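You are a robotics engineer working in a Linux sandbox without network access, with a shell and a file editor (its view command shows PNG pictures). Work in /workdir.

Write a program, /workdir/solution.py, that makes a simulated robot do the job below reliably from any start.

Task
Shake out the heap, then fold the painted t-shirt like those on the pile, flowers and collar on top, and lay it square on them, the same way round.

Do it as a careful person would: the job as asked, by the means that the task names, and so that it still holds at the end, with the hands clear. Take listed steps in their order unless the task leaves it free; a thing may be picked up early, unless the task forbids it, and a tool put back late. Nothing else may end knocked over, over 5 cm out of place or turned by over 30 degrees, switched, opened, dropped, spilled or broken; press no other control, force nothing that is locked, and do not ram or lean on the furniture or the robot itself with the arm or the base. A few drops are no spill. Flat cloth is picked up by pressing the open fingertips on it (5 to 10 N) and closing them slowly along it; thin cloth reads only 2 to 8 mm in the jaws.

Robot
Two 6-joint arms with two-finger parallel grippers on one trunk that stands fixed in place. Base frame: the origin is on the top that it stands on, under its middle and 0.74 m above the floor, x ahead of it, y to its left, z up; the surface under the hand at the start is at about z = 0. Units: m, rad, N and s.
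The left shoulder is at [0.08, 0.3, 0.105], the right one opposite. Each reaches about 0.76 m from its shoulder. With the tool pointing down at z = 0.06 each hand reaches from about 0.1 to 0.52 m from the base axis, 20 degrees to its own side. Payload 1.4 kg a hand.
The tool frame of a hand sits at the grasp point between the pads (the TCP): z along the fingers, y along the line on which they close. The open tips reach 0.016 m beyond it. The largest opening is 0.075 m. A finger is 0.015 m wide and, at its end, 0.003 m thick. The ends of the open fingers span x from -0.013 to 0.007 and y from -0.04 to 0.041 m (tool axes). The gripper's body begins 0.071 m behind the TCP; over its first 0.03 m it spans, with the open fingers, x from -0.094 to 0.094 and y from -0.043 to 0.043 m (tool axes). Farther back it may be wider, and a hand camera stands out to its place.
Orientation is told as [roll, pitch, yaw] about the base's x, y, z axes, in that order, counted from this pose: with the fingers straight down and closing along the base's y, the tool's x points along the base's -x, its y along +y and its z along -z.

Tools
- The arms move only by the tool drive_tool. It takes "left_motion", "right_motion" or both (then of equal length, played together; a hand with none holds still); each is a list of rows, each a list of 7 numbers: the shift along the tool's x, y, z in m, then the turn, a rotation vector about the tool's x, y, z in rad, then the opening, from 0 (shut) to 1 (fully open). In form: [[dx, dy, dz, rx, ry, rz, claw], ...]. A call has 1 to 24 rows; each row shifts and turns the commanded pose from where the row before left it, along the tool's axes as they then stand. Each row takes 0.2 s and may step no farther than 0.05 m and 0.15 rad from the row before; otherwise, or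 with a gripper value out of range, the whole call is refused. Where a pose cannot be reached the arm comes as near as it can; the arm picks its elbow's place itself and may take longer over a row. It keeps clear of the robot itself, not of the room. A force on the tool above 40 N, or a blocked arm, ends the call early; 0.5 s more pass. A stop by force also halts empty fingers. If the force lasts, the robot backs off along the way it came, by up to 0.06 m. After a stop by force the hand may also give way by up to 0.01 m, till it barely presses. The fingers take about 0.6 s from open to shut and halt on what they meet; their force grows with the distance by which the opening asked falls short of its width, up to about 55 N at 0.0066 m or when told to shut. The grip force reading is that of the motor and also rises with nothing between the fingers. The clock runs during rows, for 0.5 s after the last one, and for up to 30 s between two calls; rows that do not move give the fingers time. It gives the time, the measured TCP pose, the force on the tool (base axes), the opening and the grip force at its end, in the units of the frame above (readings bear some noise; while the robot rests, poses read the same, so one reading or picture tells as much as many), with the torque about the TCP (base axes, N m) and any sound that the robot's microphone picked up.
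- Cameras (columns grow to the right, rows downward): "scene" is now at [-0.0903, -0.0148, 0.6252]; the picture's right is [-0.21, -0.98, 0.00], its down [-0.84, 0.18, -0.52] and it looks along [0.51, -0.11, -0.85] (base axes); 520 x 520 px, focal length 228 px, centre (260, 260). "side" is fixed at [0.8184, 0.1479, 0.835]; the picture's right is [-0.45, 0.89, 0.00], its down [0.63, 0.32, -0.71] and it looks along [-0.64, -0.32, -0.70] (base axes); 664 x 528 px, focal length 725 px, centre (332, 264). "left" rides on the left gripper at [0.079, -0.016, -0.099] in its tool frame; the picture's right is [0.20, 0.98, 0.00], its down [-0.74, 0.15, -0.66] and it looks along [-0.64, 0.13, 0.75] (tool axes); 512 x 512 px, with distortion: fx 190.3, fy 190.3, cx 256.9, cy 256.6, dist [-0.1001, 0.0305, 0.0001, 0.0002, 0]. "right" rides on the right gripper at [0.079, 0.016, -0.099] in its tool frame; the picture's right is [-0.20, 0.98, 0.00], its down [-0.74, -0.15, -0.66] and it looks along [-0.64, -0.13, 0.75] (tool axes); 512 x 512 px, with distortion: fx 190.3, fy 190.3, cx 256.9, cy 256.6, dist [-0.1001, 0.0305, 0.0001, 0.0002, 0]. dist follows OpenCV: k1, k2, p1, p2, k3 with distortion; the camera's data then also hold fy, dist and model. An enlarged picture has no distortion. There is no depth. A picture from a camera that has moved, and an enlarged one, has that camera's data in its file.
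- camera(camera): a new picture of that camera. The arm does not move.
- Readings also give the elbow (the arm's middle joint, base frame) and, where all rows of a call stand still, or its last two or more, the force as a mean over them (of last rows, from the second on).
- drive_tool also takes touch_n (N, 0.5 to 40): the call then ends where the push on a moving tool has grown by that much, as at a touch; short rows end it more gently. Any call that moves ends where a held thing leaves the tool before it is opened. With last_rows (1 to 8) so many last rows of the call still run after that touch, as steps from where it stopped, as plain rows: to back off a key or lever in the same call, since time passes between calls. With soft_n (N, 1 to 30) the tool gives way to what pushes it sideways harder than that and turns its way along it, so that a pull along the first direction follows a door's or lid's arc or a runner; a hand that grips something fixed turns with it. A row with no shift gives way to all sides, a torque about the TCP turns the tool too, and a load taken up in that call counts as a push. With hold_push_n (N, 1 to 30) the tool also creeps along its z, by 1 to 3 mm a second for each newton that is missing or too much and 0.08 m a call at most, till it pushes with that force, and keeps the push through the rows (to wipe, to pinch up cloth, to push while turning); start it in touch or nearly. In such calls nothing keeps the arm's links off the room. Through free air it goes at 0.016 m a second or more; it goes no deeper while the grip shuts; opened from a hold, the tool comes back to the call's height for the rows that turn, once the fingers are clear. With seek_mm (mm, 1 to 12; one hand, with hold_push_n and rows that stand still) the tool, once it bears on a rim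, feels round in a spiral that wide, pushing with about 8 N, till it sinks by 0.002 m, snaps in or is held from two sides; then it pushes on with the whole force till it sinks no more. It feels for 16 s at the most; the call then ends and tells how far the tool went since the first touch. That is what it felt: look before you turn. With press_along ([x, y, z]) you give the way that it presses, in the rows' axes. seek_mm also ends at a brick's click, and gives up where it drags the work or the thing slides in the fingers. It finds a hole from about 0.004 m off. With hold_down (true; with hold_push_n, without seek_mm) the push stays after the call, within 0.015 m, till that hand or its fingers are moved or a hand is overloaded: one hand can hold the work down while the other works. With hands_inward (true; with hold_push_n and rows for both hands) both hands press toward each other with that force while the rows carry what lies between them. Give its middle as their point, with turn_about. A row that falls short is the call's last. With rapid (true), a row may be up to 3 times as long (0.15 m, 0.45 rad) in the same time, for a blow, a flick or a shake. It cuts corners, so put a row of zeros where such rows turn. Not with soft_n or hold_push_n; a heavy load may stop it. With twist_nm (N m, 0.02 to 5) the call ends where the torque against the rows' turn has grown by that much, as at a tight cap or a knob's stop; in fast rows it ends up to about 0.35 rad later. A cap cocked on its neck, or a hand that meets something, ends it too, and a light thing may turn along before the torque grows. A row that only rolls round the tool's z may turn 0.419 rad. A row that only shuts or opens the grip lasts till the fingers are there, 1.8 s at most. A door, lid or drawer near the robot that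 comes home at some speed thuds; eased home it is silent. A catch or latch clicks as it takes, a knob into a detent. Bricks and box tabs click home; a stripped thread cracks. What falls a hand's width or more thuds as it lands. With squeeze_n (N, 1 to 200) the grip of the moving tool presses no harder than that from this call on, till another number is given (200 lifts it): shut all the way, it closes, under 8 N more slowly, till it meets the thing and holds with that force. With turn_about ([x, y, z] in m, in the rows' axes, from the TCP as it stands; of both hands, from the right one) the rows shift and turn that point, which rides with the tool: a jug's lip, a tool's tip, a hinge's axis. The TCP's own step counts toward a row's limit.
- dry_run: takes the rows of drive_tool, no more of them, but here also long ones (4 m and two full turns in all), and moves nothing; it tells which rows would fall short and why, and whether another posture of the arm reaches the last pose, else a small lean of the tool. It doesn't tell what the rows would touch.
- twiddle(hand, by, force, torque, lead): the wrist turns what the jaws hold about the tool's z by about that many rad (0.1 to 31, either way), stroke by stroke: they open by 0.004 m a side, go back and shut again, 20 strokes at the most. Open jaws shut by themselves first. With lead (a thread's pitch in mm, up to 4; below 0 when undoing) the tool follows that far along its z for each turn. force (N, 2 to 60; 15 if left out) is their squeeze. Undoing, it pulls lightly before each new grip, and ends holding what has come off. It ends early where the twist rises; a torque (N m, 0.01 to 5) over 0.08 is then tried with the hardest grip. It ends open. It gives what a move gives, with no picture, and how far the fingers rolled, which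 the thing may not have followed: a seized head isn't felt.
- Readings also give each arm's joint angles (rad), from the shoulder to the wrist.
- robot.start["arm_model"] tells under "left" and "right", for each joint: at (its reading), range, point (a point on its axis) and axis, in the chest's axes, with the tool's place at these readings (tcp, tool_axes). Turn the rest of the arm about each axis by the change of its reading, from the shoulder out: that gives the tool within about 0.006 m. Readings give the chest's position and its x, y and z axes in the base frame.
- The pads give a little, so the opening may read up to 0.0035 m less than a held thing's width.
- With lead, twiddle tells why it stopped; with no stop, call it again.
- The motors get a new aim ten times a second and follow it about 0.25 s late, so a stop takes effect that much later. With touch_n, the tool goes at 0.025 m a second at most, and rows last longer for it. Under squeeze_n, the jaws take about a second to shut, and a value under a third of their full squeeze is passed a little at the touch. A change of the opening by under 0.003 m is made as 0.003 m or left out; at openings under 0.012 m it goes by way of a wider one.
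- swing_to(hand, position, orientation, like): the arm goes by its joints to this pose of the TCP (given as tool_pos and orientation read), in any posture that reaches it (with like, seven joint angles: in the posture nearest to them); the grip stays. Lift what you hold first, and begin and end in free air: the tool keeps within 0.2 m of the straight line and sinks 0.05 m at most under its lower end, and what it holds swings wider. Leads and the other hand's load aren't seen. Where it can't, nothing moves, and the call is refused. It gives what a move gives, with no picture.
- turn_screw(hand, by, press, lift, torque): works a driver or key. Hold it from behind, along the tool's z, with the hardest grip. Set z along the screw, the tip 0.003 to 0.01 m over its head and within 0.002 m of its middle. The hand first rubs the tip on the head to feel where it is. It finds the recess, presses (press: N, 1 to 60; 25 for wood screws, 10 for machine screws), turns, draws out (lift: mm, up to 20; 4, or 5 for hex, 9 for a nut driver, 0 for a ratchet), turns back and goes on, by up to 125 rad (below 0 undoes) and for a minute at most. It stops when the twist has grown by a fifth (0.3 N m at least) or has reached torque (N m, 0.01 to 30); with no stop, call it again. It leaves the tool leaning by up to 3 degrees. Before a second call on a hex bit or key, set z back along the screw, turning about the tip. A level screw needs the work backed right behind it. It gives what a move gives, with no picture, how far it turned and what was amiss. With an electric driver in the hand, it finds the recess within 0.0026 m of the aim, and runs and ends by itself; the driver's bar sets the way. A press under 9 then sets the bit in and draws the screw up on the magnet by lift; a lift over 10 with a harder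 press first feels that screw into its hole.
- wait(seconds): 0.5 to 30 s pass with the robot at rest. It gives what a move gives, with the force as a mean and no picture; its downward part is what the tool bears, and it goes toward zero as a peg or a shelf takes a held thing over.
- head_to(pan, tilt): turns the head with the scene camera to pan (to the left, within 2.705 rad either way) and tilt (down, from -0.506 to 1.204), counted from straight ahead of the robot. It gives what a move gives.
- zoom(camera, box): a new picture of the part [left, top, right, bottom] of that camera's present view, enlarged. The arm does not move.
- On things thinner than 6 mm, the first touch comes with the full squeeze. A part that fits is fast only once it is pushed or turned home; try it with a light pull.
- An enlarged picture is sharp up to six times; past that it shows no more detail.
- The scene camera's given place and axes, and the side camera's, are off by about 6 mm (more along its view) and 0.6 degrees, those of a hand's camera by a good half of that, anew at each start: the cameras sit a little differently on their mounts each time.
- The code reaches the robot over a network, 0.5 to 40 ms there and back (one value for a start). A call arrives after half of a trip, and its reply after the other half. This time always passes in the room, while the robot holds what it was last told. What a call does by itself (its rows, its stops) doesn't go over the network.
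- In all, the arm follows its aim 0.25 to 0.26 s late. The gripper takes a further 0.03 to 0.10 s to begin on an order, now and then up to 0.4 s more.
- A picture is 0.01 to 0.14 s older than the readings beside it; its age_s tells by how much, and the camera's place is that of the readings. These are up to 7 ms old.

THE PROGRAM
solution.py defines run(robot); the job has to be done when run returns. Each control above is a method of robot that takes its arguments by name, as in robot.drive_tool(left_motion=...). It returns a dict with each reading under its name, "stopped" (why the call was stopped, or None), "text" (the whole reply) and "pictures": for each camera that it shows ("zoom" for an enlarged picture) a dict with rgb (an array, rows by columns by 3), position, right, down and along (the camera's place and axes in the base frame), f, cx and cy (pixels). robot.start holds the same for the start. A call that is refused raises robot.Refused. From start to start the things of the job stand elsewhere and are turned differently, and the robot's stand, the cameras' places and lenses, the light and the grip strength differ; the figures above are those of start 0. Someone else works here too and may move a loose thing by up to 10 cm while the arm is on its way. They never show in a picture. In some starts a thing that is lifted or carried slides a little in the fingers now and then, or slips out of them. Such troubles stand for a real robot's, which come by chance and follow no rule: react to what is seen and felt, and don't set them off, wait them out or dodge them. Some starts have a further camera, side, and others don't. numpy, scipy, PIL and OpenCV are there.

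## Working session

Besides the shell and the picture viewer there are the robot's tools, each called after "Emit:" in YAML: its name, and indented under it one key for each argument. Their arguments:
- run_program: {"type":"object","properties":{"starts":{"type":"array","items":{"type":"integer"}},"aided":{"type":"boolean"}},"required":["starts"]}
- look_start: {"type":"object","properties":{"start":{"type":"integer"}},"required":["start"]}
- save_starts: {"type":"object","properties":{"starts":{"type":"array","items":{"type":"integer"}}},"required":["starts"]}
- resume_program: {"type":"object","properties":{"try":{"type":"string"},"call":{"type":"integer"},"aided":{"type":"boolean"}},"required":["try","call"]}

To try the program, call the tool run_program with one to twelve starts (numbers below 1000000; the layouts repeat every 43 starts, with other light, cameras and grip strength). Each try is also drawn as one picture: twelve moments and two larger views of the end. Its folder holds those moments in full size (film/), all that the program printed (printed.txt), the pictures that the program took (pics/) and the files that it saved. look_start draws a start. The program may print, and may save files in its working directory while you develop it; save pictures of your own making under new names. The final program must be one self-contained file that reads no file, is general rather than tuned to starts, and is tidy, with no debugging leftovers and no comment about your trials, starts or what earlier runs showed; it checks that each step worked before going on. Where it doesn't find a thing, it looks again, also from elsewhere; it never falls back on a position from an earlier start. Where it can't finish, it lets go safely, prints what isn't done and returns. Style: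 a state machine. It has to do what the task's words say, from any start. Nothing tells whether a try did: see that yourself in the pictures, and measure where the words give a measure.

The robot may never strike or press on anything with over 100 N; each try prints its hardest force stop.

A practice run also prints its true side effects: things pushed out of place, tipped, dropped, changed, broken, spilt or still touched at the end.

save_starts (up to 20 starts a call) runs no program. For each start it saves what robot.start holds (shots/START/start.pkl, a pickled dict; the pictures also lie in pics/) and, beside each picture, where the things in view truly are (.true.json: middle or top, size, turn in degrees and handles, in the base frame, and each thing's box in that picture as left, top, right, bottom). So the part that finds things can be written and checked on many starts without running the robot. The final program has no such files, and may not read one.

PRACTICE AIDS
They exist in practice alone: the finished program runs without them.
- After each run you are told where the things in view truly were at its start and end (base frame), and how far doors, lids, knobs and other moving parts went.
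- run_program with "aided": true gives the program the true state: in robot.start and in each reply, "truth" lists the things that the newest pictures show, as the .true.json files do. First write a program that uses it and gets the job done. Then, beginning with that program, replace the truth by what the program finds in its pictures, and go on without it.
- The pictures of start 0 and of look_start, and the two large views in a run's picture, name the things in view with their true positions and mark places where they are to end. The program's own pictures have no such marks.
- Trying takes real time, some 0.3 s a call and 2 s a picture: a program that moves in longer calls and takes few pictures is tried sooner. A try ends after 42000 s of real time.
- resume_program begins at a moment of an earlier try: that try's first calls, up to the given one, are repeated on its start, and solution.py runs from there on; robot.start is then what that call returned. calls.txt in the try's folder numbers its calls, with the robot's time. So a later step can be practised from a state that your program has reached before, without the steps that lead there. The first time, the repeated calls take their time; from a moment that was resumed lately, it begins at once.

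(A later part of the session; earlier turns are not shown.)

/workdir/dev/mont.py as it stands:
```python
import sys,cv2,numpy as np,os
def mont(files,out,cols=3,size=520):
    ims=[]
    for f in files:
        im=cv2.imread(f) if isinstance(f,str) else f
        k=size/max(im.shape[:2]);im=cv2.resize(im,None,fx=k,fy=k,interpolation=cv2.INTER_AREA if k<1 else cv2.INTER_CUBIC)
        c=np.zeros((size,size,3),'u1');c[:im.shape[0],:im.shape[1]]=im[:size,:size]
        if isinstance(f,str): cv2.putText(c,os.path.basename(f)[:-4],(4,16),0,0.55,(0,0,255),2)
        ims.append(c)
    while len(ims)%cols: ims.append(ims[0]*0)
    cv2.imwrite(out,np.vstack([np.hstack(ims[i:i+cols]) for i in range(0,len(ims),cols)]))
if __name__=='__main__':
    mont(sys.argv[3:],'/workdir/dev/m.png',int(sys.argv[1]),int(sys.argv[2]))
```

```bash
cd /workdir/dev; cat t96.py; cat t39.py; cat t87.py; cat st.py; cat e3.py e5.py hook.py
```

```text
import pickle,glob,numpy as np,cv2
from mont import mont
np.set_printoptions(precision=0,suppress=True,linewidth=220)
def spun(v,a): c,s=np.cos(a),np.sin(a);v=np.asarray(v,float);return np.stack([c*v[...,0]-s*v[...,1],s*v[...,0]+c*v[...,1]],-1)
ims=[];X=[]
for f in sorted(glob.glob('/tmp/haul_*.pkl')):
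    d=pickle.load(open(f,'rb'));mid,a=d['pile'];own=lambda p:np.r_[spun(p[:2]-mid,-a),p[2]]
    L,R=[np.array([own(p[i][0]) for p in d['path']]) for i in(0,1)];H=(L+R)/2
    o,ba,ln,w=d['box'];tail=spun(o+spun([0,0.215-ln],ba)-mid,-a);T=[tail]
    for h in np.vstack(np.linspace(H[:-1],H[1:],5,axis=1)):
        r=np.interp(h[2],[0.025,0.1,0.135,0.17,0.19,0.21],[0.195,0.16,0.13,0.085,0.055,0.02])
        if h[1]<0.08 and abs(h[0])<0.05: r=max(r,np.sqrt(max(0.2**2-(h[2]-0.04)**2,0))*np.interp(h[1],[-0.03,0.08],[1,0.6]))
        tail=h[:2]+(tail-h[:2])/max(np.linalg.norm(tail-h[:2])/r,1);T.append(tail)
    C,neck,hc,top,est=d['own'];C=C[np.argsort(C[:,1])];fx=C[:2,0].mean();fc=C[:2][np.argsort(C[:2,0])];sc=C[2:][np.argsort(C[2:,0])]
    tw=[]
    for i,h in enumerate(('left','right')):
        A=np.array([[np.cos(a),-np.sin(a),0],[np.sin(a),np.cos(a),0],[0,0,1]]);Rr=A.T@d['path'][-1][i][1]@d['grips'][h][1].T;v=Rr@np.r_[spun([0,1],ba),0];u=Rr@[0,0,-1];tw+=[np.degrees(np.arctan2(v[0],v[1])),np.degrees(np.arcsin(v[2])),np.degrees(np.arcsin(u[0]))]
    print(f[10:-4].ljust(12),'Lx %4.0f'%(1000*L[-1,0]),'pred %4.0f'%(1000*tail[0]),'neck %4d'%neck[0],'shoulders %4d'%sc[:,0].mean(),'hem %4d'%hc[:2,0].mean(),'foldx %4d'%fx,'fold dy %4d'%(fc[1,1]-fc[0,1]),'sh dy %4d'%(sc[1,1]-sc[0,1]),'necky',neck[1:],'yaw,pitch,roll',np.array(tw))
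    im=np.full((300,300,3),255,'u1');Q=lambda p:np.round(np.stack([150+400*p[...,0],240-400*p[...,1]],-1)).astype('i4')
    cv2.polylines(im,[Q(np.array([[1,1],[1,-1],[-1,-1],[-1,1]])*[.095,.115])],True,(0,0,0))
    for P,c in((L,(0,0,255)),(R,(255,0,0)),(np.array(T),(0,150,0))): cv2.polylines(im,[Q(P)],False,c,1)
    cv2.putText(im,f[10:-4]+' %d'%neck[0],(3,14),0,0.5,(0,0,0));ims.append(im)
mont(ims,'m.png',6,300)
"""dry-run states from kept looks: t39.py name..."""
from st import *
import traceback
Arms.play=S._play
for n in sys.argv[1:]:
    j=state(n);print('=====',n);f=j.judge
    try:
        for i in range(3):
            j.state=f.__name__;print('STATE',j.state);f=f()
            if i==0: print('misfit',round(j.lie.misfit*1000,1))
            if f.__name__ in('judge','inspect'): break
    except Setback as e: print('SETBACK',e)
"""plan all later steps on a drawn shirt in every layout: t87.py reps layouts..."""
from cs import *
import collections
def layout(s):
    runs=[d.split('/')[-1] for d in sorted(glob.glob(f'../runs/09*_start{s}')) if os.path.exists(d+'/pics/006_scene.png')]
    T=[t for f in glob.glob(f'../shots/{s}/pics/*.true.json') for t in json.load(open(f))['things']]
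    p=sorted([t for t in T if t['name'].startswith('folded')],key=lambda t:-t['centre'][2])[0]
    j=cstate(runs[-1] if runs else '099_start34' if p['centre'][1]<0 else '099_start35')
    if not runs and p['centre'][1]<0:
        r,_=find_table([pickle.load(open(f'../shots/{s}/start.pkl','rb'))['pictures']['scene']]);j.room.offsets[np.argmax(j.room.normals@[1,.3])]=r.offsets[np.argmax(r.normals@[1,.3])]
    j.pile.middle,j.pile.angle,j.pile.size=np.array(p['centre'][:2]),np.radians(np.array(p['yaw'])),np.array([.189,.229]);j.rest_clear_of(j.pile.points());return j
def draw(j,mask):
    hid=j.pile.mask(j.grid);j.look=lambda:Sight(j.eye.view(),blobs(mask&~hid&(j.room.inside(j.grid.xy)>-0.008),100)[0],hid)
def rect(j,fr,w,l,z): return j.grid.fill(j.eye.onto_table(fr(at(np.array([[1,1],[1,-1],[-1,-1],[-1,1]])*[w/2,l/2],z))))
def step(j,want):
    f=j.judge()
    if f.__name__!=want: return f'{want}:JUDGED-{f.__name__}({j.lie.misfit*1000:.1f})',None
    old=j.best_course;got=[]
    def bc(*a): got.append(old(*a));return got[-1]
    j.best_course=bc
    try: nxt=f()
    except Setback as e: j.holding=set();return f'{want}:FAIL({str(e)[9:22]})',None
    finally: del j.best_course
    g=min(got,key=lambda g:g[0]);extra=''
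    if want=='fold_half': extra='AB'[int(g[1]['right'].point[0]>g[1]['left'].point[0])]
    if want=='fold_side': extra=str([(1000*spun(x.point[:2]-j.lie.fit[:2],-j.lie.fit[2])).round().astype(int).tolist() for x in g[1].values()]).replace(' ','')
    return f'{want}:{g[0]:.1f}{extra}',(nxt,g)
if __name__=='__main__':
  rng=np.random.default_rng(1)
  for s in map(int,sys.argv[2:]):
    j=layout(s);old=j.site;got={}
    def site(*a): got['o']=old(*a);return got['o']
    j.site=site;ways,site=j.plan_spread(j.hem_hand);print(s,'site',site.origin,np.degrees(site.angle).round(),'cost',round(got['o'][1],1),'along',round(j.arms.plan(j.along(ways),1)[2],4),flush=True)
    for rep in range(int(sys.argv[1])):
        d=rng.normal(size=3)*[0.009,0.006,0.03]*(rep>0);S2=Site(site([d[0],d[1],0])[:2],site.angle+d[2]);out=[];j.failed=[];j.botched=[]
        a=S2.angle+np.pi-0.04;fit=np.r_[S2([0.012,0.215,0])[:2],S2.angle-0.017,a,heading(a)@S2.origin+0.083];xy=j.grid.xy.reshape(-1,2)
        over,mir=Lie.beyond(fit,xy);draw(j,((np.maximum(Lie.within(fit,xy),Lie.within(fit,mir))>0)&(over<0)).reshape(j.grid.shape));j.folds=1
        out.append(step(j,'fold_side')[0])
        fr=Site(S2([0.012,-0.006,0])[:2],S2.angle-0.06);draw(j,rect(j,fr,0.188,0.43,0.011));j.folds=2;j.collar=across(heading(fr.angle))
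        out.append(step(j,'fold_half')[0])
        fr=Site(S2([0.005,-0.21,0])[:2],S2.angle+np.pi-0.08);j.collar=across(heading(fr.angle))
        for k in range(4):
            draw(j,rect(j,fr,0.187,0.225,0.022));j.folds=3;t,o=step(j,'stack');out.append(t)
            if not o or o[0]==j.inspect: break
            tips=np.mean([j.arms.aim(h)[0] for h in HANDS],0);tips=np.mean([o[1][2][-1][h][0] for h in HANDS],0);fr=Site(tips[:2]+0.115*j.collar,bearing(j.collar)-np.pi/2);out.append(f'@{fr.origin.round(2)}{np.degrees(bearing(-j.collar)):.0f}')
        print('    ',*out,flush=True)
"""Load a kept state into a Job on the stand-in: j=state('059_start0/k005_judge')"""
import sys,os,pickle,numpy as np,builtins
from fake import Fake
os.makedirs('/tmp/000_start0',exist_ok=True);_d=os.getcwd();os.chdir('/tmp/000_start0');sys.path.insert(0,'/workdir')
import solution as S
from solution import *
os.chdir(_d);S.print=print=builtins.print;S.keep=lambda *a:None
def state(name,cls=None):
    run,pk=name.split('/');st=int(run.split('start')[1])%43;k=pickle.load(open(f'/workdir/runs/{name}.pkl','rb'))
    r=Fake(st);r.o=dict(k['arms']['reply']);r.o['truth']=k['truth'];r.start=dict(r.o);r.truth=k['truth'];r.n=0;r.clock=0
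    r.shirt=lambda:None
    c=pickle.load(open(f'/workdir/runs/{run}/cal.pkl','rb'));r.zoom=lambda **_:dict(pictures={'zoom':k['pic']},text='');r.pic=c['whole']
    os.chdir('/tmp/000_start0');j=(cls or S.Dev).resumed(r,run,pk);os.chdir(_d);j.true=next((t for t in k['truth'] or [] if t['name'].startswith('painted t')),None)
    return j
def _mark(im,g,lie):
    P=lambda c:np.round(g.cell(c)[...,::-1]).astype(np.int32)
    for p in P(lie.placed(lie.fit,lie.RIM)): cv2.circle(im,tuple(p.tolist()),1,(255,255,0),-1)
def _plain(o,skip): return {k:v for k,v in vars(o).items() if k not in skip}
class Dev(Job):
    def __init__(s,robot):
        s.robot=robot;super().__init__(robot);s.state='start'
    @classmethod
    def resumed(cls,robot,run,pkl):
        c=pickle.load(open(f'/workdir/runs/{run}/cal.pkl','rb'));d=pickle.load(open(f'/workdir/runs/{run}/{pkl}.pkl','rb'));pickle.dump(c,open('cal.pkl','wb'))
        def init(e,robot):
            e.robot=robot;e.error,e.table_blue,e.whole=c['err'],c['tb'],c['whole'];r=c['room'];e.room=Room(r['normals'],r['offsets'],r['walled'])
            if not c.get('v2'): e.error=(e.error.reshape(2,3)@camera_axes(e.whole)).ravel()
        Eye.__init__=init
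        if 'arms' in d: robot.start=dict(d['arms']['reply'])
        s=cls(robot);robot.n=d['n'];s.arms.error=c['aerr'];s.pile=Pile.__new__(Pile);vars(s.pile).update(d['pile']);s.pile.eye=s.eye;s.room.pile=s.pile;s.pile.covered=False
        if 'arms' in d: vars(s.arms).update(d['arms']);vars(s).update(d['job'])
        else:
            for h in HANDS: s.arms.rests[h]=s.arms.pose(h);s.arms.jaw[h]=0.04
        if 'gauge' in c: s.gauge=Gauge.__new__(Gauge);vars(s.gauge).update(c['gauge'],eye=s.eye,pile=s.pile)
        return s
    def regauge(s):
        if not s.gauge:
            s.gauge=Gauge(s.eye,s.pile);c=pickle.load(open('cal.pkl','rb'));c['gauge']=_plain(s.gauge,['eye','pile']);pickle.dump(c,open('cal.pkl','wb'))
    def relief(s,pts,yellow):
        G=Grid((-0.16,0.16),(-0.16,0.16),0.002);o=np.argsort(pts[:,2]);k=np.round(G.cell(pts[o])).astype(int).clip(0,G.shape[0]-1)
        h=np.zeros(G.shape);h[k[:,0],k[:,1]]=pts[o,2];h=np.where(h>0,h,cv2.dilate(h,np.ones((3,3))))
        im=cv2.applyColorMap(((h-0.02)/0.09*255).clip(0,255).astype('u1'),cv2.COLORMAP_TURBO)[...,::-1]*(h>0)[...,None]
        y=k[yellow[o]];im[y[:,0],y[:,1]]=255;im=cv2.resize(im,None,fx=3,fy=3,interpolation=0)
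        Q=lambda c:np.round(3*G.cell((np.array(c)[...,:2]-s.pile.middle)@s.pile.axes)[...,::-1]+1).astype('i4');t=s.robot.shirt()
        if t:
            T=sorted([x for x in s.robot.truth if x['name'].startswith('folded')],key=lambda x:-x['centre'][2])[0]
            cv2.polylines(im,[Q(np.array(T['centre'][:2])+spun(np.array([[1,1],[1,-1],[-1,-1],[-1,1]])*[.0945,.1145],np.radians(np.array(T['yaw']))))],True,(255,255,255),1)
            for q in t['corners']+[t['neck']]: cv2.circle(im,Q(q).tolist(),4,(255,0,255),-1)
            for q in t['own_corners']: cv2.circle(im,Q(q).tolist(),4,(0,0,0),1)
        keep('relief',im);pickle.dump((pts,yellow,s.robot.truth,_plain(s.pile,['eye']),s.G),open(f'k{_count[0]:03d}_relief.pkl','wb'))
    def look(s):
        g=super().look();t=s.robot.shirt()
        im=g.view.rgb.copy();P=lambda c:tuple(s.grid.cell(c)[::-1].astype(int).tolist())
        for c,d,_ in g.corners: cv2.circle(im,P(c),7,(255,0,255),1)
        cv2.drawContours(im,cv2.findContours(s.pile.mask(s.grid).astype('u1'),0,1)[0],-1,(0,255,0),1)
        txt=''
        if s.state=='judge' and s.grid.area(g.mask)>0.05:
            lie=Lie(g);_mark(im,s.grid,lie);txt=f'{lie.misfit*1000:.1f}'
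        if t:
            for i,c in enumerate(t['own_corners']+[t['neck']]): cv2.circle(im,P(c),3,[(255,0,0),(255,0,0),(0,255,0),(0,255,0),(255,255,255)][i],-1)
            print('TRUTH',t['own_corners'],t['neck'],t['lies_open'],t['top_z'])
        print('LOOK',s.state,txt,'area',round(s.grid.area(g.mask),3),'pile',s.pile.middle,round(np.degrees(s.pile.angle)))
        im=im[70:440,110:530].copy();cv2.putText(im,f's{START} {txt}',(290,16),0,0.55,(200,0,0),2)
        s.save(im,g.view.picture)
        return g
    def save(s,im,pic):
        keep(s.state,im,dict(pic=pic,truth=s.robot.truth,pile=_plain(s.pile,['eye']),n=s.robot.n,
            arms=dict(_plain(s.arms,['robot','room','reach']),reply={k:v for k,v in s.arms.reply.items() if k!='pictures'}),job={k:v for k,v in vars(s).items() if k in('collar','folds','holds','holding','tugs')}))
    def survey(s):
        out=super().survey();eye,arms=s.eye,s.arms
        pickle.dump(dict(err=eye.error,aerr=arms.error,tb=eye.table_blue,room=_plain(eye.room,['pile']),whole=eye.whole,pile=_plain(s.pile,['eye']),v2=True,gauge=_plain(s.gauge,['eye','pile'])),open('cal.pkl','wb'))
        return out
    def site(s,*a):
        t=time.process_time();o=super().site(*a);print('SITE',list(a[0]),o[0].origin,np.degrees(o[0].angle).round(),round(o[1],2),'cpu',round(time.process_time()-t,2));return o
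    def snap(s,name='hang'):
        keep(name,s.robot.camera(camera='scene')['pictures']['scene']['rgb'][:400,60:460])
    def shake(s,*a):
        super().shake(*a)
        if len(s.holding)==2 and SNAP: s.snap()
    def tauten(s,g,*a):
        o=super().tauten(g,*a);print('SPAN',round(o+norm(g['left'][0]-g['right'][0]),3),[attitude(h,*g[h][:2]).round(1).tolist() for h in HANDS],'w',[s.arms.width(h) for h in HANDS]);return o
    def judge(s):
        o=super().judge()
        if s.folds>=2: b=s.box;print('BOX',b.frame.origin,np.degrees(b.frame.angle).round(),np.round([2*b.width,2*b.length,b.fill,b.bulge],3))
        return o
    def hanging(s):
        p=np.mean([s.arms.pose(h)[0] for h in s.holding],0)
        keep('carry',s.eye.close_up([p+[x,y,z] for x in(-.15,.15) for y in(-.15,.15) for z in(0.03,-0.3)])['rgb'])
    def inspect(s):
        s.arms.park();pic=s.eye.view(s.pile.middle,0.22).picture;t=s.robot.shirt()
        if t:
            P=sorted([x for x in s.robot.truth if x['name'].startswith('folded')],key=lambda x:-x['centre'][2])[0];A=turn(2,np.radians(P['yaw']))[:2,:2]
            o=lambda c:(1000*np.r_[(np.array(c[:2])-P['centre'][:2])@A,c[2]]).round().astype(int).tolist()
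            print('FINAL',t);print('OWN corners',[o(c) for c in t['corners']],'neck',o(t['neck']),'hem,cuffs',[o(c) for c in t['own_corners']],'top',t['top_z'],'est',o([*s.pile.middle,0]))
        s.save(pic['rgb'],pic);G=s.gauge.pictures();s.gauge.pictures=lambda:G;m=s.gauge.measure();del s.gauge.pictures;s.G=G;s.relief(*m);s.gauge.measure=lambda:m
        try: o=super().inspect()
        finally: del s.gauge.measure
        v=s.verdict;print('CHECK off',(v.offsets*1000).round(),'bulge',(v.bulges*1000).round(),np.round(list(v.measures.values()),1),'OK' if o is None else 'REDO')
        return o
    def pinch(s,grips,*a,**k):
        print('PINCH',{h:(p[:2],attitude(h,p,R).round(2)) for h,(p,R) in grips.items()});super().pinch(grips,*a,**k)
        if s.state in CAMS: s.cams()
    def best_course(s,*a):
        o=super().best_course(*a)
        if s.state=='fold_half':
            A=turn(2,s.box.frame.angle)
            for h,g in o[1].items():
                R=o[2][-3][h][1];print('  LANDING',h,'x',round(s.box.frame.own(g.point)[0],3),'closing',(g.axes[:,1]@A).round(2),'collar dir',(R@g.axes.T@A[:,1]@A).round(2),'fingers',(R[:,2]@A).round(2))
        return o
    def cams(s):
        keep('cams',np.hstack([s.robot.camera(camera=h)['pictures'][h]['rgb'][100:400,160:360] for h in HANDS]))
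    def release(s,*h,**k):
        if s.state in CAMS: s.cams()
        super().release(*h,**k)
_plan,_best,_play=Arms.plan,Arms.choose,Arms.play
_faults=[]
def _logged(s,legs,*a):
    out=_plan(s,legs,*a);_faults.append((round(float(out[2]),3),{h:w[-1][0].round(2) for h,w in out[0].items()}))
    return out
def _moved(s,routes,**k):
    _faults.clear()
    try: return _best(s,routes,**k)
    finally:
        if _faults[-1][0]>0.004: print('  faults',[f for f,_ in _faults],_faults[0][1])
def _played(s,ways,*a):
    _play(s,ways,*a);print('  [lag',*[(1000*(s.aim(h)[0]-s.pose(h)[0])).round() for h in ways],'tip',*[s.pose(h)[0] for h in ways],0)
Arms.plan,Arms.choose,Arms.play=_logged,_moved,_played
SNAP=True;CAMS=()
def drive(job,state,steps,until=()):
    import traceback
    for _ in range(steps):
        if state is None or state.__name__ in until: break
        job.state=state.__name__;print('STATE',job.state,'call',job.robot.n,'t',job.robot.clock,'wall',round(time.time()-job.robot.t0))
        try: state=state()
        except Setback as e:
            print('SETBACK',e);job.failed.append(state);state=job.recover if job.failed.count(state)<8 else None
        except Exception:
            print(traceback.format_exc());break
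        if time.time()-job.robot.t0>WALL and job.state=='judge' and state.__name__ not in LATE: break
WALL=6000;LATE=('fold_half','stack','inspect')
RUN=int((re.findall(r'(\d+)_start',os.getcwd()) or [0])[-1])
SNAP=False;WALL=3700;LATE=('fold_side','fold_half','stack','inspect')
class X(Dev):
    def judge(s):
        o=super().judge()
        if s.folds>1 and o!=s.inspect: keep('top',s.eye.view(s.sight.middle,0.24 if s.folds<3 else 0.17).picture['rgb'])
        return o
    def shot(s):
        p=np.mean([s.arms.pose(h)[0] for h in HANDS],0);P=[at(p[:2]+[x,y],z) for x in(-.2,.2) for y in(-.22,.18) for z in(0,0.1)]
        keep('carry',s.eye.close_up(P)['rgb'])
    def stack(s):
        def move(*legs):
            if len(legs)<5: return Arms.move(s.arms,*legs)
            for part in(legs[:-2],legs[-2:]): Arms.move(s.arms,*part);s.shot()
        s.arms.move=move
        try: return super().stack()
        finally: del s.arms.move
def run(robot):
    job=X(Spy(robot))
    drive(job,job.survey,70,until=('take_off',))
    raise RuntimeError('practice build: stops here on purpose')


# ================================================================ development hooks
import builtins, os, re, time, pickle
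np.set_printoptions(precision=3, suppress=True, linewidth=220)
_log = open('log.txt', 'w', buffering=1)
def print(*a, **k): builtins.print(*a, file=_log, **k)
START = int(re.findall(r'start(\d+)', os.getcwd())[-1])
class Spy:
    def __init__(s, robot):
        s._r = robot; s.start = robot.start; s.Refused = robot.Refused; s.n = 0; s.clock = 0; s.truth = robot.start.get('truth'); s.t0 = time.time()
    def __getattr__(s, name):
        def call(**k):
            t = time.time(); out = getattr(s._r, name)(**k); s.n += 1
            if out.get('truth'): s.truth = out['truth']
            if 'clock' in out:
                extra = [l for l in out['text'].split('\n') if not l.startswith(('left_', 'right_', 'chest', 'clock', 'head', 'stops so')) and 'joints allow' not in l]
                hs = [h for h in HANDS if h + '_motion' in k]
                print(f'  [{s.n} {name} wall {time.time()-t:.0f} dt {out["clock"]-s.clock:.1f} t {out["clock"]}]', *[f'{h[0].upper()} {out[h+"_tool_pos"]} F{out[h+"_wrist_force"]} w {out[h+"_grip_width"]}' for h in hs], *(['!!', extra] if extra else []))
                s.clock = out['clock']
            return out
        return call
    def shirt(s):
        return next((t for t in s.truth or [] if t['name'].startswith('painted t')), None)
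_count = [0]
def keep(name, im, obj=None):
    _count[0] += 1
    f = f'k{_count[0]:03d}_{name}'
    print('KEEP', f, obj['n'] if obj else '')
    cv2.imwrite(f + '.jpg', im[..., ::-1], [cv2.IMWRITE_JPEG_QUALITY, 92])
    if obj: pickle.dump(obj, open(f + '.pkl', 'wb'))
```

```bash
cd /workdir/dev; ls /tmp/haul_*.pkl | wc -l; python3 t96.py; cat t95.py; sed -n '/^class Verdict/,/^class Lie/p' p2.py; nproc; free -g
```

```text
25
088_start9   Lx  -77 pred   -4 neck   -3 shoulders  -27 hem  -67 foldx   22 fold dy   24 sh dy   55 necky [89 43] yaw,pitch,roll [-20.  38. -28.   5. -58. -25.]
089_start0   Lx   96 pred  146 neck    7 shoulders   17 hem    0 foldx   16 fold dy   19 sh dy  -18 necky [103  43] yaw,pitch,roll [-59.  70. -45.   9. -10. -33.]
089_start14  Lx  -68 pred   61 neck  -19 shoulders   -7 hem  -23 foldx    7 fold dy   10 sh dy   34 necky [89 43] yaw,pitch,roll [-27.  39. -16. -22. -48.  -8.]
089_start19  Lx   82 pred  125 neck   65 shoulders   57 hem   40 foldx    7 fold dy  -34 sh dy  -59 necky [72 44] yaw,pitch,roll [-20.  58. -30.   1. -14. -16.]
089_start21  Lx  -56 pred   63 neck   51 shoulders   41 hem   30 foldx   -3 fold dy  -13 sh dy  -41 necky [75 54] yaw,pitch,roll [-33.  41. -33. -44. -70. -36.]
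091_start16  Lx   79 pred  132 neck   39 shoulders   32 hem   17 foldx   -5 fold dy   -9 sh dy  -40 necky [78 43] yaw,pitch,roll [ -9.  31. -32.   3. -24. -12.]
091_start9   Lx  -69 pred    3 neck  -15 shoulders  -10 hem   10 foldx   -1 fold dy   13 sh dy   15 necky [93 50] yaw,pitch,roll [-20.  54. -41. -41. -64.  -1.]
094_start1   Lx   83 pred   71 neck   42 shoulders   14 hem  -22 foldx   15 fold dy    4 sh dy    2 necky [84 43] yaw,pitch,roll [-13.  34.  -3. -10. -16.  -8.]
095_start1   Lx   82 pred   69 neck   27 shoulders   28 hem   19 foldx   30 fold dy    5 sh dy  -29 necky [111  43] yaw,pitch,roll [-13.  34.  -3.  -8. -39.   6.]
096_start9   Lx  -67 pred    6 neck  -36 shoulders  -24 hem   24 foldx   10 fold dy   19 sh dy   39 necky [129   7] yaw,pitch,roll [-57.  29. -18. 143. -76. -28.]
097_start17  Lx   82 pred   96 neck    4 shoulders   35 hem   -3 foldx   -7 fold dy   -9 sh dy  -49 necky [137  20] yaw,pitch,roll [-27.  32. -45.   7.  -1. -32.]
097_start2   Lx  -64 pred    5 neck   19 shoulders  -10 hem   -8 foldx   -8 fold dy    4 sh dy   12 necky [124  27] yaw,pitch,roll [ 14.  50. -55. -28. -77. -11.]
097_start24  Lx  -72 pred   44 neck  -12 shoulders   -4 hem    0 foldx    0 fold dy   19 sh dy    2 necky [120  41] yaw,pitch,roll [-17.  26. -11. -22. -51.  -8.]
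097_start29  Lx  -63 pred    9 neck    6 shoulders   -8 hem   20 foldx    6 fold dy    9 sh dy   19 necky [137   5] yaw,pitch,roll [ 25.   9. -51. -59. -80.  -7.]
097_start4   Lx  -75 pred   45 neck    3 shoulders   14 hem   10 foldx    3 fold dy   -7 sh dy  -19 necky [124  36] yaw,pitch,roll [ -0.  31. -24. -21. -56. -22.]
097_start8   Lx  -72 pred   61 neck   10 shoulders    2 hem    7 foldx   -3 fold dy   -6 sh dy   -3 necky [124  21] yaw,pitch,roll [  0.  34. -17.  -7. -73. -24.]
098_start0   Lx   92 pred   68 neck  -29 shoulders  -15 hem  -37 foldx   13 fold dy   27 sh dy   21 necky [123  31] yaw,pitch,roll [-58.  67. -44.   5. -17. -33.]
098_start32  Lx   90 pred   54 neck    9 shoulders   10 hem   -4 foldx    8 fold dy    8 sh dy  -20 necky [122  38] yaw,pitch,roll [-13. -20. -39.  -7. -40. -25.]
101_start17  Lx   76 pred   47 neck   29 shoulders   21 hem  -60 foldx   -6 fold dy  -15 sh dy  -32 necky [107  43] yaw,pitch,roll [-22.  61. -40.   3. -19. -33.]
101_start18  Lx   85 pred   61 neck   38 shoulders   21 hem   26 foldx   19 fold dy   14 sh dy  -28 necky [98 43] yaw,pitch,roll [-14. -28. -50.   0. -24. -37.]
101_start20  Lx   83 pred   28 neck   31 shoulders   20 hem   -3 foldx   -4 fold dy   -9 sh dy  -30 necky [101  44] yaw,pitch,roll [  4. -17.  -8.  -6. -17.  -5.]
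101_start29  Lx  -74 pred   16 neck  -47 shoulders  -45 hem   15 foldx    7 fold dy   15 sh dy   54 necky [125  24] yaw,pitch,roll [ -3.   4. -15. -36. -61.  -5.]
101_start38  Lx   81 pred   55 neck   51 shoulders   32 hem  -13 foldx   -2 fold dy  -22 sh dy  -53 necky [97 43] yaw,pitch,roll [-16.  -6. -33.  -3. -37. -12.]
101_start41  Lx   86 pred   85 neck   20 shoulders   34 hem   17 foldx   22 fold dy   15 sh dy  -36 necky [119  38] yaw,pitch,roll [-59.  74. -74.  -9. -15. -52.]
101_start7   Lx   79 pred   55 neck  -34 shoulders    8 hem   12 foldx   -5 fold dy    0 sh dy  -16 necky [126  19] yaw,pitch,roll [-46.  12. -38. -32. -15.  -3.]
"""replay the stack plan of a run with that run's own program; saves the hands' path in the pile's frame"""
import sys,os,re,ast,pickle,subprocess,importlib.util,numpy as np,builtins
from fake import Fake
run=sys.argv[1];D=f'/workdir/runs/{run}'
names=[];L=open(D+'/log.txt').read().split('\n');last=None
for l in L:
    if l.startswith('KEEP') and 'judge' in l: last=l.split()[1]
    if l.startswith('OWN'): own=l;break
os.makedirs('/tmp/000_start0',exist_ok=True);os.chdir('/tmp/000_start0');sys.path.insert(0,D);sys.modules.pop('solution',None)
import solution as S
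assert run in S.__file__
S.print=lambda *a,**k:None;S.keep=lambda *a:None
k=pickle.load(open(f'{D}/{last}.pkl','rb'));os.chdir('/workdir/dev');r=Fake(int(run.split('start')[1])%43);os.chdir('/tmp/000_start0');r.o=dict(k['arms']['reply']);r.o['truth']=k['truth'];r.start=dict(r.o);r.truth=k['truth'];r.n=0;r.clock=0;r.shirt=lambda:None
c=pickle.load(open(f'{D}/cal.pkl','rb'));r.zoom=lambda **_:dict(pictures={'zoom':k['pic']},text='');r.pic=c['whole']
j=S.Dev.resumed(r,run,last);j.state='x';f=j.judge();path=[]
def play(s,ways,*a):
    if len(j.holding)==2 and len(ways)==2:
        for l,rr in zip(ways['left'],ways['right']):
            if l[2]<1e-6: path.append((l,rr))
    S._play(s,ways,*a)
S.Arms.play=play;G=[];pinch=j.pinch
def pp(g,*a): pinch(g,*a);G.append({h:tuple(x) for h,x in g.items()});path.clear()
j.pinch=pp;j.stack()
m=re.match(r'OWN corners (.*) neck (.*) hem,cuffs (.*) top (\S+) est (.*)',own)
pickle.dump(dict(path=path,grips=G[0],pile=(j.pile.middle,j.pile.angle),box=(j.box.frame.origin,float(j.box.frame.angle),j.box.length,j.box.width),own=[np.array(ast.literal_eval(x)) for x in m.groups()],truth=k['truth']),open(f'/tmp/haul_{run}.pkl','wb'));builtins.print(run,f.__name__,len(path))
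class Verdict:
    """The cloth on the pile as the gauge has measured it: what keeps it from being neat, and where it can be taken."""
    GRID = Grid((-0.25, 0.25), (-0.25, 0.25), 0.0025)
    SIDES = heading(np.arange(4) * np.pi / 2)

    def __init__(self, pile, points, yellow):
        grid = self.GRID
        cells = tuple(np.round(grid.cell(points)).astype(int).clip(0, grid.shape[0] - 1).T)
        mask = np.zeros(grid.shape, bool)
        mask[cells] = True
        parts = blobs(morph(morph(mask, cv2.MORPH_CLOSE, 2), cv2.MORPH_OPEN, 3), 1200)
        if not parts:
            raise Setback("the shirt is not on the pile")
        self.pile, self.rim, own = pile, grid.outline(parts[0]), parts[0][cells]
        self.points, flowers = points[own], points[own & yellow, :2]
        reaches = self.rim @ self.SIDES.T
        outer = (reaches - np.percentile(reaches, 90, axis=0)).argmax(1)
        edges = np.array([np.median(reaches[outer == k, k]) for k in range(4)])
        self.offsets = edges - np.tile(pile.size, 2) / 2
        self.bulges = reaches.max(0) - edges
        self.fill = grid.area(parts[0]) / np.prod(edges[:2] + edges[2:])
        self.top = np.percentile(self.points[:, 2], 98)
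        self.flowers, self.collar = np.inf, 0.0
        if len(flowers) > 300:
            self.flowers = np.abs(flowers.mean(0) - pile.flowers.mean(0)).max()
            shoulders = self.rim[self.rim[:, 1] > edges[1] - 0.045, 0]
            throat = flowers.mean(0) + spun([0, pile.size[1] / 2 - 0.03] - pile.flowers.mean(0), self.slant(flowers) - self.slant(pile.flowers))
            self.collar = (throat[0] + (shoulders.min() + shoulders.max()) / 2) / 2
        sizes, extents = (each[:2] + each[2:] for each in (self.offsets, self.offsets + self.bulges))
        self.measures = {"its edges are not on those of the pile": np.abs(self.offsets).max() / 0.02,
                         "it is not of the pile's size": max(np.abs(sizes).max() / 0.022, extents.max() / 0.04),
                         "a part of it sticks out": (self.bulges / [0.017, 0.022, 0.017, 0.017]).max(),
                         "it is not square": (1 - self.fill) / 0.1,
                         "it is not smooth": (self.top - pile.HEIGHT) / 0.055,
                         "its collar is not in the middle": abs(self.collar) / 0.022,
                         "its flowers do not show as on the pile": self.flowers / 0.065}

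    @staticmethod
    def slant(points):
        """The direction in which points are spread the widest."""
        (xx, xy), (_, yy) = np.cov(points.T)
        return np.arctan2(2 * xy, xx - yy) / 2

    def flaws(self, leeway):
        return [flaw for flaw, measure in self.measures.items() if not measure <= leeway]

    def holds(self):
        """Points on the cloth near its corners, with the way inward at each."""
        middle, pile = self.points[:, :2].mean(0), self.pile
        for way in heading(np.pi / 4 + np.arange(8) * np.pi / 4):
            tip = self.rim[(self.rim @ way).argmax()]
            inward = unit(middle - tip)
            point = tip + 0.035 * inward
            xy = pile.middle + pile.axes @ point
            if not -0.015 < pile.distance(xy) < 0.025:
                yield at(xy, (pile.HEIGHT + 0.004) * (pile.distance(xy) < 0)), pile.axes @ inward


class Lie:
2
               total        used        free      shared  buff/cache   available
Mem:               3           0           3           0           0           3
Swap:              0           0           0
```

View /workdir/dev/m.png

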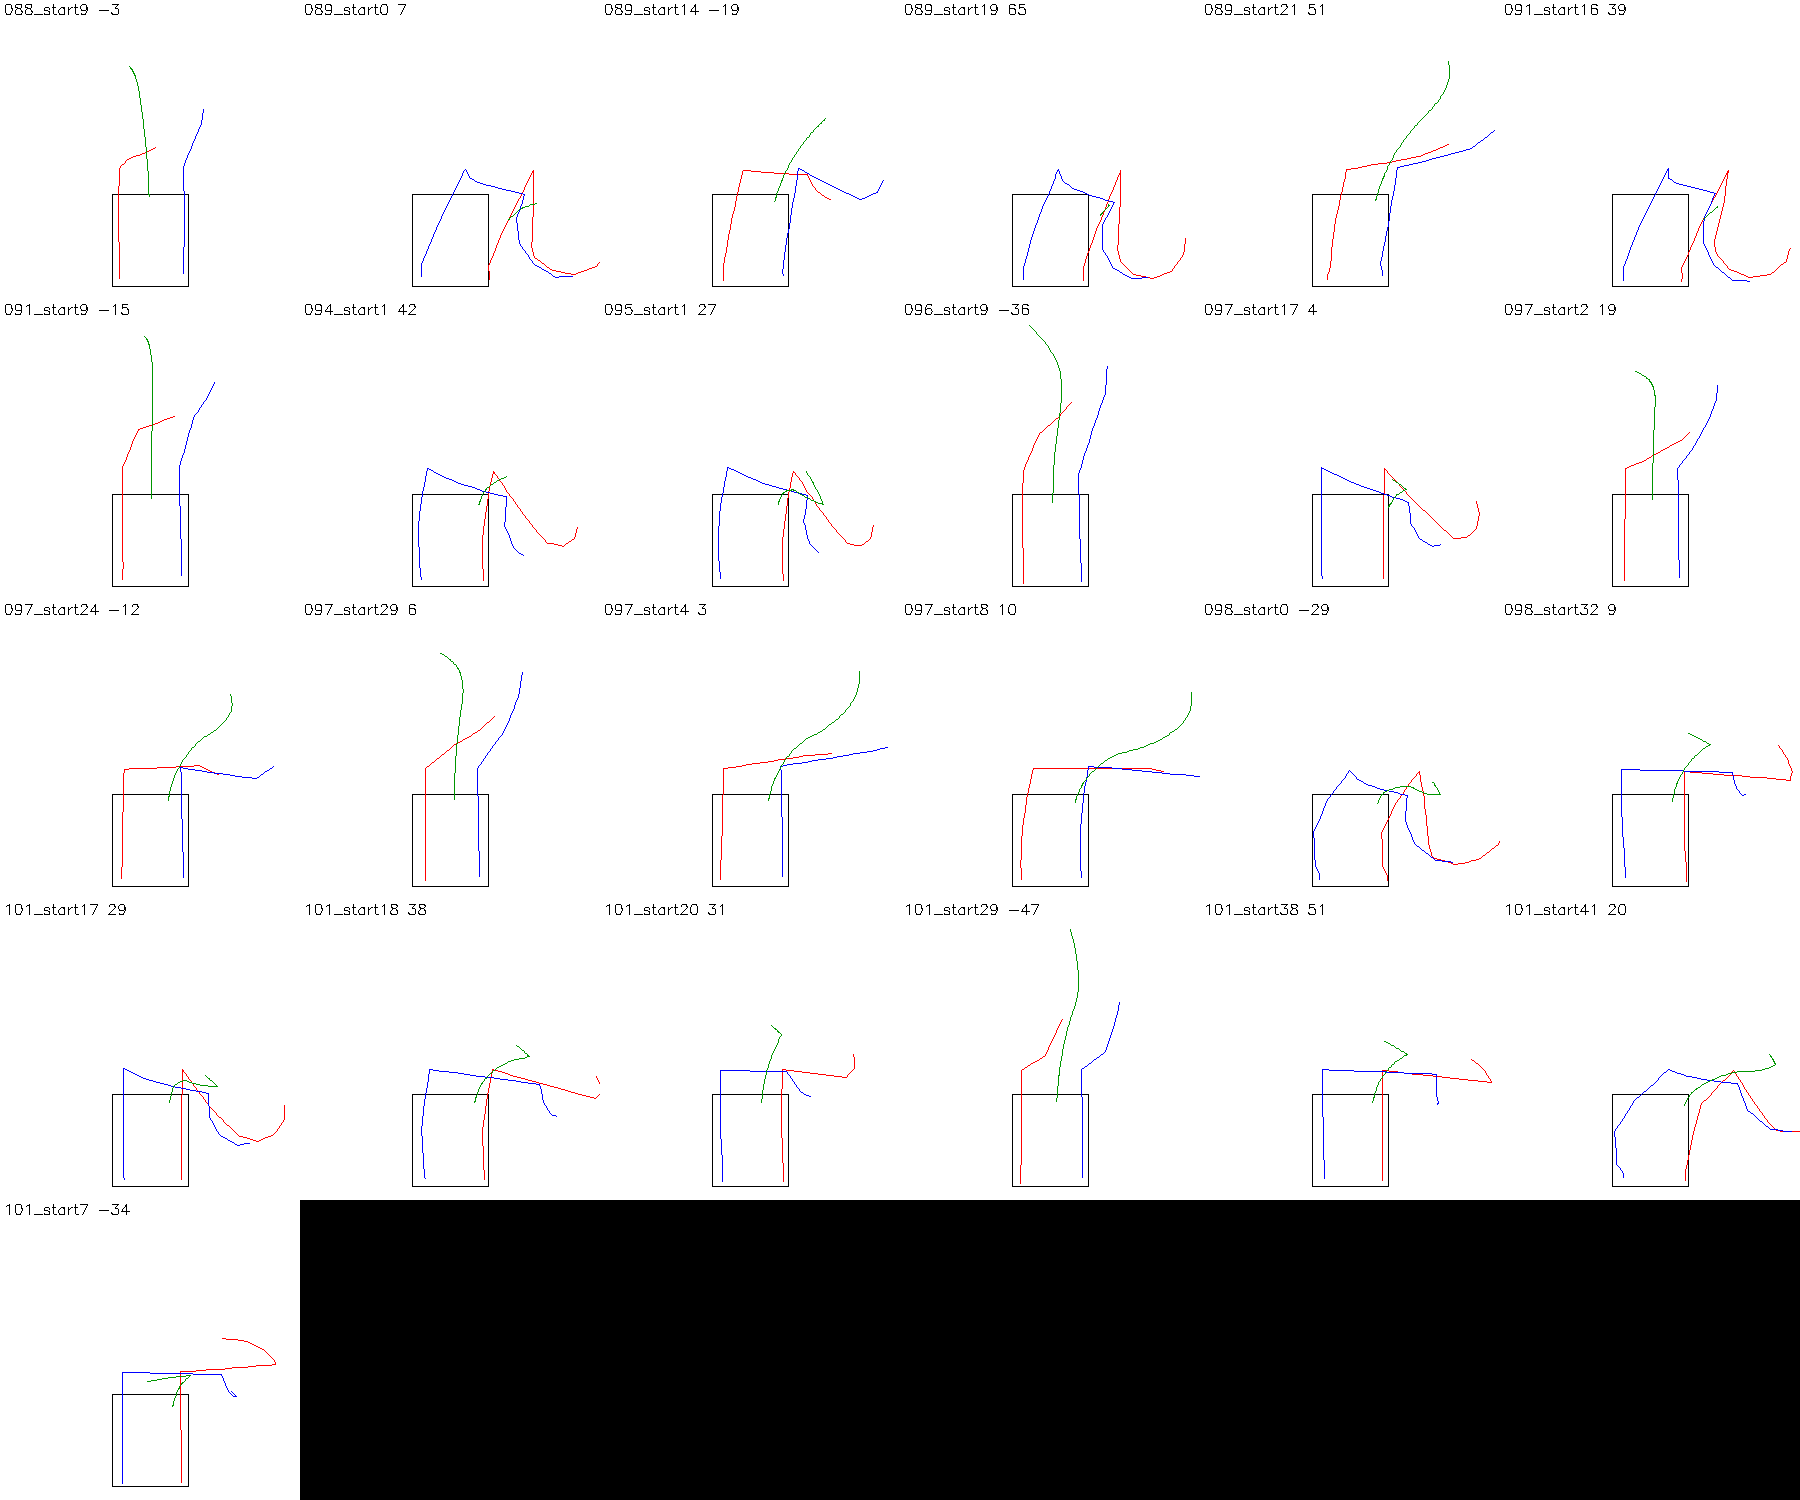

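```bash
cd /workdir/runs; for d in $(ls | cut -c1-3 | sort -u); do f=$(ls -d ${d}_* | head -1); echo -n "$d($(ls -d ${d}_* | wc -l)): "; grep -ohE "def (tug|straighten|square|nudge|tidy|adjust|neaten|carry|swing|align)[a-z_]*" $f/solution.py 2>/dev/null | tr '\n' ' '; echo; done | grep def | tail -40; ls /workdir/dev | tr '\n' ' '; ls /workdir
```

```text
013(8): def carry 
014(4): def carry 
033(1): def carry_course 
034(1): def carry_course 
035(1): def carry_course 
036(1): def carry_course 
037(1): def carry_course 
038(1): def carry_course 
039(1): def carry_course 
040(1): def carry_course 
041(1): def carry_course 
042(1): def carry_course 
043(1): def carry_course 
044(1): def carry_course 
045(1): def carry_course 
046(1): def carry_course 
047(1): def carry_course 
048(1): def carry_course 
049(1): def carry_course 
050(1): def carry_course 
051(1): def carry_course 
091(12): def tug 
092(1): def tug 
093(1): def tug 
094(1): def tug 
095(1): def tug 
096(1): def tug 
097(7): def tug 
a.txt b.txt bak099 bot.py carry.pkl corners.pkl cs.py e1.py e2.py e3.py e4.py e5.py e6.py ends.py fake.py film.py final.sh fk.sh fr.py gauged.pkl gauged099.pkl hook.py jm.sh ju.py k000_relief.pkl kin.py last2.sh lg.sh lib.py lib0.py log.txt m.png m1.png m2.png meas.py mk.sh mkref.py mont.py new4.txt o87a.txt o87b.txt old_p2d.txt old_p2e.txt old_p3.txt old_p3b.txt old_p4.txt old_p4b.txt old_p4c.txt old_p4d.txt old_p4e.txt old_p4f.txt old_p5_A.txt old_p5_A2.txt old_p5_A3.txt old_p5_C.txt old_p5b.txt old_p5c.txt old_p5d.txt old_p5e.txt old_p5f.txt ortho.py osheet0.png osheet1.png osheet2.png p1.py p2.py p3.py p4.py p5.py packets.sh pre.py r.py rect.py ref.npy routes.pkl rows.py sheet.py sheet0.png sheet1.png sheet2.png sm.sh solution_099.txt st.py sub.py t1.py t10.py t11.py t12.py t13.py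 t14.py t15.py t16.py t17.py t18.py t19.py t2.py t20.py t21.py t22.py t23.py t24.py t25.py t26.py t27.py t28.py t29.py t3.py t30.py t31.py t32.py t33.py t34.py t35.py t36.py t37.py t38.py t39.py t4.py t40.py t41.py t42.py t43.py t44.py t45.py t46.py t47.py t5.py t50.py t51.py t52.py t53.py t54.py t55.py t56.py t57.py t58.py t59.py t6.py t60.py t61.py t62.py t63.py t64.py t65.py t66.py t67.py t68.py t69.py t7.py t70.py t71.py t72.py t73.py t74.py t75.py t76.py t77.py t78.py t8.py t80.py t81.py t82.py t83.py t84.py t85.py t86.py t87.py t88.py t89.py t9.py t90.py t91.py t92.py t93.py t94.py t95.py t96.py t97.py truth099.py v.sh z.py __pycache__
dev
pics
runs
shots
solution.py
start0
```

```bash
cd /workdir/runs; grep -H -E "^(OWN|CHECK)" 09[4-8]_*/log.txt 101_*/log.txt | sed 's/\/log.txt//' | cut -c1-260; for s in 33 34 35 36 37 38 39 40 41 42; do echo "== $s"; grep -c . 099_start$s/printed.txt; grep "Beginning again" 099_start$s/printed.txt | cut -c47-220; done
```

```text
094_start1:OWN corners [[-73, -117, 63], [104, -113, 51], [94, 89, 53], [-66, 87, 67]] neck [42, 84, 43] hem,cuffs [[-85, 55, 52], [40, 65, 58], [79, 11, 69], [-10, 30, 46]] top 0.089 est [4, -1, 0]
094_start1:CHECK flanks [[-95.0, 122.0], [-87.0, 105.0]] off [ 20. -22.  -0.   6.] bulge [13. 13.  8.  3.] [ 1.1  0.9  0.8 -0.1  0.9  1. ] REDO
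095_start1:OWN corners [[-53, -109, 51], [113, -104, 53], [131, 72, 44], [-74, 101, 71]] neck [27, 111, 43] hem,cuffs [[-59, 62, 51], [97, 62, 47], [82, 44, 69], [1, 48, 46]] top 0.089 est [4, -1, 0]
095_start1:CHECK flanks [[-88.0, 130.0], [-80.0, 115.0]] off [27. -8. -5. -2.] bulge [15. 14.  3.  5.] [ 1.4  1.   0.9 -0.2  0.8  0.6] REDO
096_start9:OWN corners [[101, -87, 48], [74, 158, 36], [-123, 119, 30], [-80, -106, 56]] neck [-36, 129, 7] hem,cuffs [[-38, 44, 57], [86, 33, 59], [35, 93, 55], [-52, 59, 42]] top 0.078 est [3, 4, 0]
096_start9:CHECK flanks [[-102.0, 89.0], [-93.0, 100.0]] off [ 9. 19. 11. -6.] bulge [17. 20. 10.  5.] [ 1.   0.9  1.2 -0.   0.7  1.4] REDO
097_start17:OWN corners [[74, -113, 66], [138, 94, 9], [-67, 143, 71], [-89, -104, 49]] neck [4, 137, 20] hem,cuffs [[-37, 21, 55], [30, 24, 48], [74, 110, 44], [-97, 104, 35]] top 0.088 est [0, 5, 0]
097_start17:CHECK flanks [[-85.0, 128.0], [-90.0, 99.0]] off [23. 18. -7. 10.] bulge [28. 14.  5.  3.] [ 1.1  1.3  1.7 -0.   0.7  1.1] REDO
097_start17:OWN corners [[79, -105, 72], [132, 101, 22], [-72, 143, 71], [-91, -103, 48]] neck [2, 132, 17] hem,cuffs [[-35, 21, 54], [29, 24, 48], [74, 110, 44], [-97, 104, 34]] top 0.089 est [0, 5, 0]
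097_start17:CHECK flanks [[-88.0, 125.0], [-93.0, 98.0]] off [23. 15. -5.  5.] bulge [23.  8.  5.  3.] [1.1 0.9 1.4 0.1 0.8 1.1] REDO
097_start2:OWN corners [[73, -108, 65], [79, 136, 48], [-99, 124, 49], [-89, -112, 71]] neck [19, 124, 27] hem,cuffs [[-28, 3, 53], [11, 17, 56], [19, 42, 52], [-66, 113, 45]] top 0.092 est [6, 7, 0]
097_start2:CHECK flanks [[-85.0, 112.0], [-83.0, 107.0]] off [18. 19. -7. -4.] bulge [ 5. 10.  8.  8.] [ 0.9  0.7  0.6 -0.2  0.8  1.5] REDO
097_start24:OWN corners [[-88, -110, 64], [89, -91, 53], [92, 112, 54], [-100, 110, 53]] neck [-12, 120, 41] hem,cuffs [[-41, 43, 53], [40, 40, 46], [33, 59, 68], [12, 37, 46]] top 0.088 est [-2, 2, 0]
097_start24:CHECK flanks [[-100.0, 95.0], [-98.0, 90.0]] off [-1.  1.  4. -2.] bulge [ 5. 13. 10.  5.] [ 0.2  0.2  0.8 -0.1  0.8  0.5] OK
097_start29:OWN corners [[85, -109, 72], [88, 144, 27], [-104, 125, 49], [-72, -118, 60]] neck [6, 137, 5] hem,cuffs [[-4, -34, 49], [45, -16, 46], [11, 68, 50], [-104, 102, 31]] top 0.094 est [4, 4, 0]
097_start29:CHECK flanks [[-90.0, 99.0], [-85.0, 92.0]] off [ 5. 25. -3.  3.] bulge [ 8. 17. 12.  5.] [ 1.3  1.3  1.1 -0.3  0.7  1.8] REDO
097_start4:OWN corners [[-86, -101, 48], [93, -108, 50], [107, 101, 52], [-79, 120, 54]] neck [3, 124, 36] hem,cuffs [[-18, 53, 49], [39, 46, 48], [75, 48, 63], [-96, 29, 39]] top 0.079 est [8, 3, 0]
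097_start4:CHECK flanks [[-78.0, 131.0], [-78.0, 112.0]] off [ 30.  11. -18.  -9.] bulge [18. 10. 15.  7.] [ 1.5  0.6  1.1 -0.2  0.7  0.7] REDO
097_start4:OWN corners [[-95, -94, 44], [91, -107, 55], [107, 92, 54], [-89, 120, 50]] neck [-8, 121, 33] hem,cuffs [[-19, 53, 49], [38, 46, 48], [65, 49, 61], [-98, 32, 35]] top 0.079 est [8, 3, 0]
097_start4:CHECK flanks [[-90.0, 125.0], [-83.0, 107.0]] off [ 27.   8.  -8. -12.] bulge [20. 10. 10.  8.] [ 1.4  0.9  1.3 -0.1  0.8  0.9] REDO
097_start8:OWN corners [[-93, -103, 58], [87, -109, 55], [94, 123, 58], [-89, 126, 45]] neck [10, 124, 21] hem,cuffs [[-15, 22, 51], [30, 28, 53], [46, 57, 53], [-53, 92, 50]] top 0.078 est [-1, -3, 0]
097_start8:CHECK flanks [[-85.0, 107.0], [-88.0, 103.0]] off [11. 12. -9. -1.] bulge [ 8. 13.  8.  3.] [ 0.6  0.5  0.8 -0.1  0.7  1.2] REDO
098_start0:OWN corners [[-81, -110, 59], [108, -83, 56], [103, 108, 36], [-134, 87, 42]] neck [-29, 123, 31] hem,cuffs [[-84, 56, 51], [10, 57, 48], [25, 71, 54], [-62, 44, 51]] top 0.081 est [2, 6, 0]
098_start0:CHECK off [15. -0. 25. -3.] bulge [10. 20.  8.  8.] [ 1.3  1.8  0.9 -0.1  0.7  0.4] REDO
098_start32:OWN corners [[100, -104, 50], [101, 100, 34], [-80, 120, 58], [-83, -112, 52]] neck [9, 122, 38] hem,cuffs [[-55, 26, 50], [46, 30, 53], [39, 41, 67], [-74, 72, 42]] top 0.085 est [0, 10, 0]
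098_start32:CHECK off [15.  3. -5. 10.] bulge [20. 10. 13.  5.] [ 0.7  0.6  1.2 -0.1  0.8  0.4] REDO
101_start17:OWN corners [[82, -113, 63], [117, 76, 50], [-74, 108, 69], [-95, -98, 58]] neck [29, 107, 43] hem,cuffs [[-109, 28, 40], [-11, 45, 55], [53, 18, 67], [-67, 72, 51]] top 0.086 est [-3, 4, 0]
101_start17:CHECK off [15. -4. -5. 13.] bulge [23. 13. 10.  5.] [ 0.7  1.   1.3 -0.2  0.7  1.5  0.4] REDO
101_start18:OWN corners [[96, -112, 59], [94, 88, 44], [-51, 116, 58], [-57, -126, 45]] neck [38, 98, 43] hem,cuffs [[8, 6, 50], [44, 4, 48], [38, 7, 66], [-12, 62, 45]] top 0.1 est [-2, 4, 0]
101_start18:CHECK off [ 16.  -3. -22.  22.] bulge [ 8. 10.  8.  8.] [1.1 0.9 0.5 0.3 0.9 2.1 0.4] REDO
101_start20:OWN corners [[84, -120, 56], [101, 87, 52], [-61, 117, 55], [-93, -111, 62]] neck [31, 101, 44] hem,cuffs [[-39, 46, 46], [32, 44, 51], [47, 15, 67], [-99, 68, 42]] top 0.086 est [-2, 1, 0]
101_start20:CHECK off [ 4. -4. -4.  8.] bulge [ 8. 10. 15.  5.] [ 0.4  0.6  0.9 -0.3  0.7  1.1  0.3] REDO
101_start29:OWN corners [[97, -94, 57], [39, 154, 45], [-130, 100, 16], [-83, -109, 63]] neck [-47, 125, 24] hem,cuffs [[-14, 42, 48], [45, 47, 51], [-10, 64, 63], [-18, 46, 49]] top 0.075 est [4, 5, 0]
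101_start29:CHECK off [13.  5. 10. -2.] bulge [10. 27.  3.  8.] [0.6 1.  1.2 0.2 0.7 1.9 0.7] REDO
101_start38:OWN corners [[84, -119, 60], [126, 62, 37], [-61, 115, 53], [-89, -97, 44]] neck [51, 97, 43] hem,cuffs [[-46, 47, 51], [20, 42, 55], [72, 20, 65], [-61, 54, 46]] top 0.094 est [0, 3, 0]
101_start38:CHECK off [10. -7. -6.  8.] bulge [18. 13. 14.  3.] [0.5 0.9 1.  0.1 0.8 2.  0.4] REDO
101_start41:OWN corners [[-66, -128, 57], [111, -113, 56], [130, 76, 15], [-61, 112, 65]] neck [20, 119, 38] hem,cuffs [[-12, 17, 50], [46, 23, 48], [66, 41, 53], [-72, 87, 47]] top 0.088 est [0, 9, 0]
101_start41:CHECK off [ 26.   2. -14.  14.] bulge [18. 10.  8.  3.] [ 1.3  0.9  1.  -0.1  0.7  3.1  0.3] REDO
101_start7:OWN corners [[81, -101, 45], [132, 106, 14], [-115, 122, 30], [-91, -101, 47]] neck [-34, 126, 19] hem,cuffs [[-38, 14, 55], [62, 27, 46], [71, 114, 29], [-32, 76, 43]] top 0.092 est [-4, 7, 0]
101_start7:CHECK off [23.  5. 10. 10.] bulge [18. 18.  8.  3.] [ 1.1  1.5  1.  -0.   0.8  1.6  0.8] REDO
== 33
4
 its edges are not on those of the pile, it is not of the pile's size, a part of it sticks out
== 34
4
 a part of it sticks out
 it is not of the pile's size
== 35
0
== 36
1
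 its edges are not on those of the pile, it is not of the pile's size
== 37
55
== 38
4
 a part of it sticks out
 a part of it sticks out
== 39
2
 a part of it sticks out
== 40
1
 a part of it sticks out
== 41
4
== 42
4
 a part of it sticks out
```

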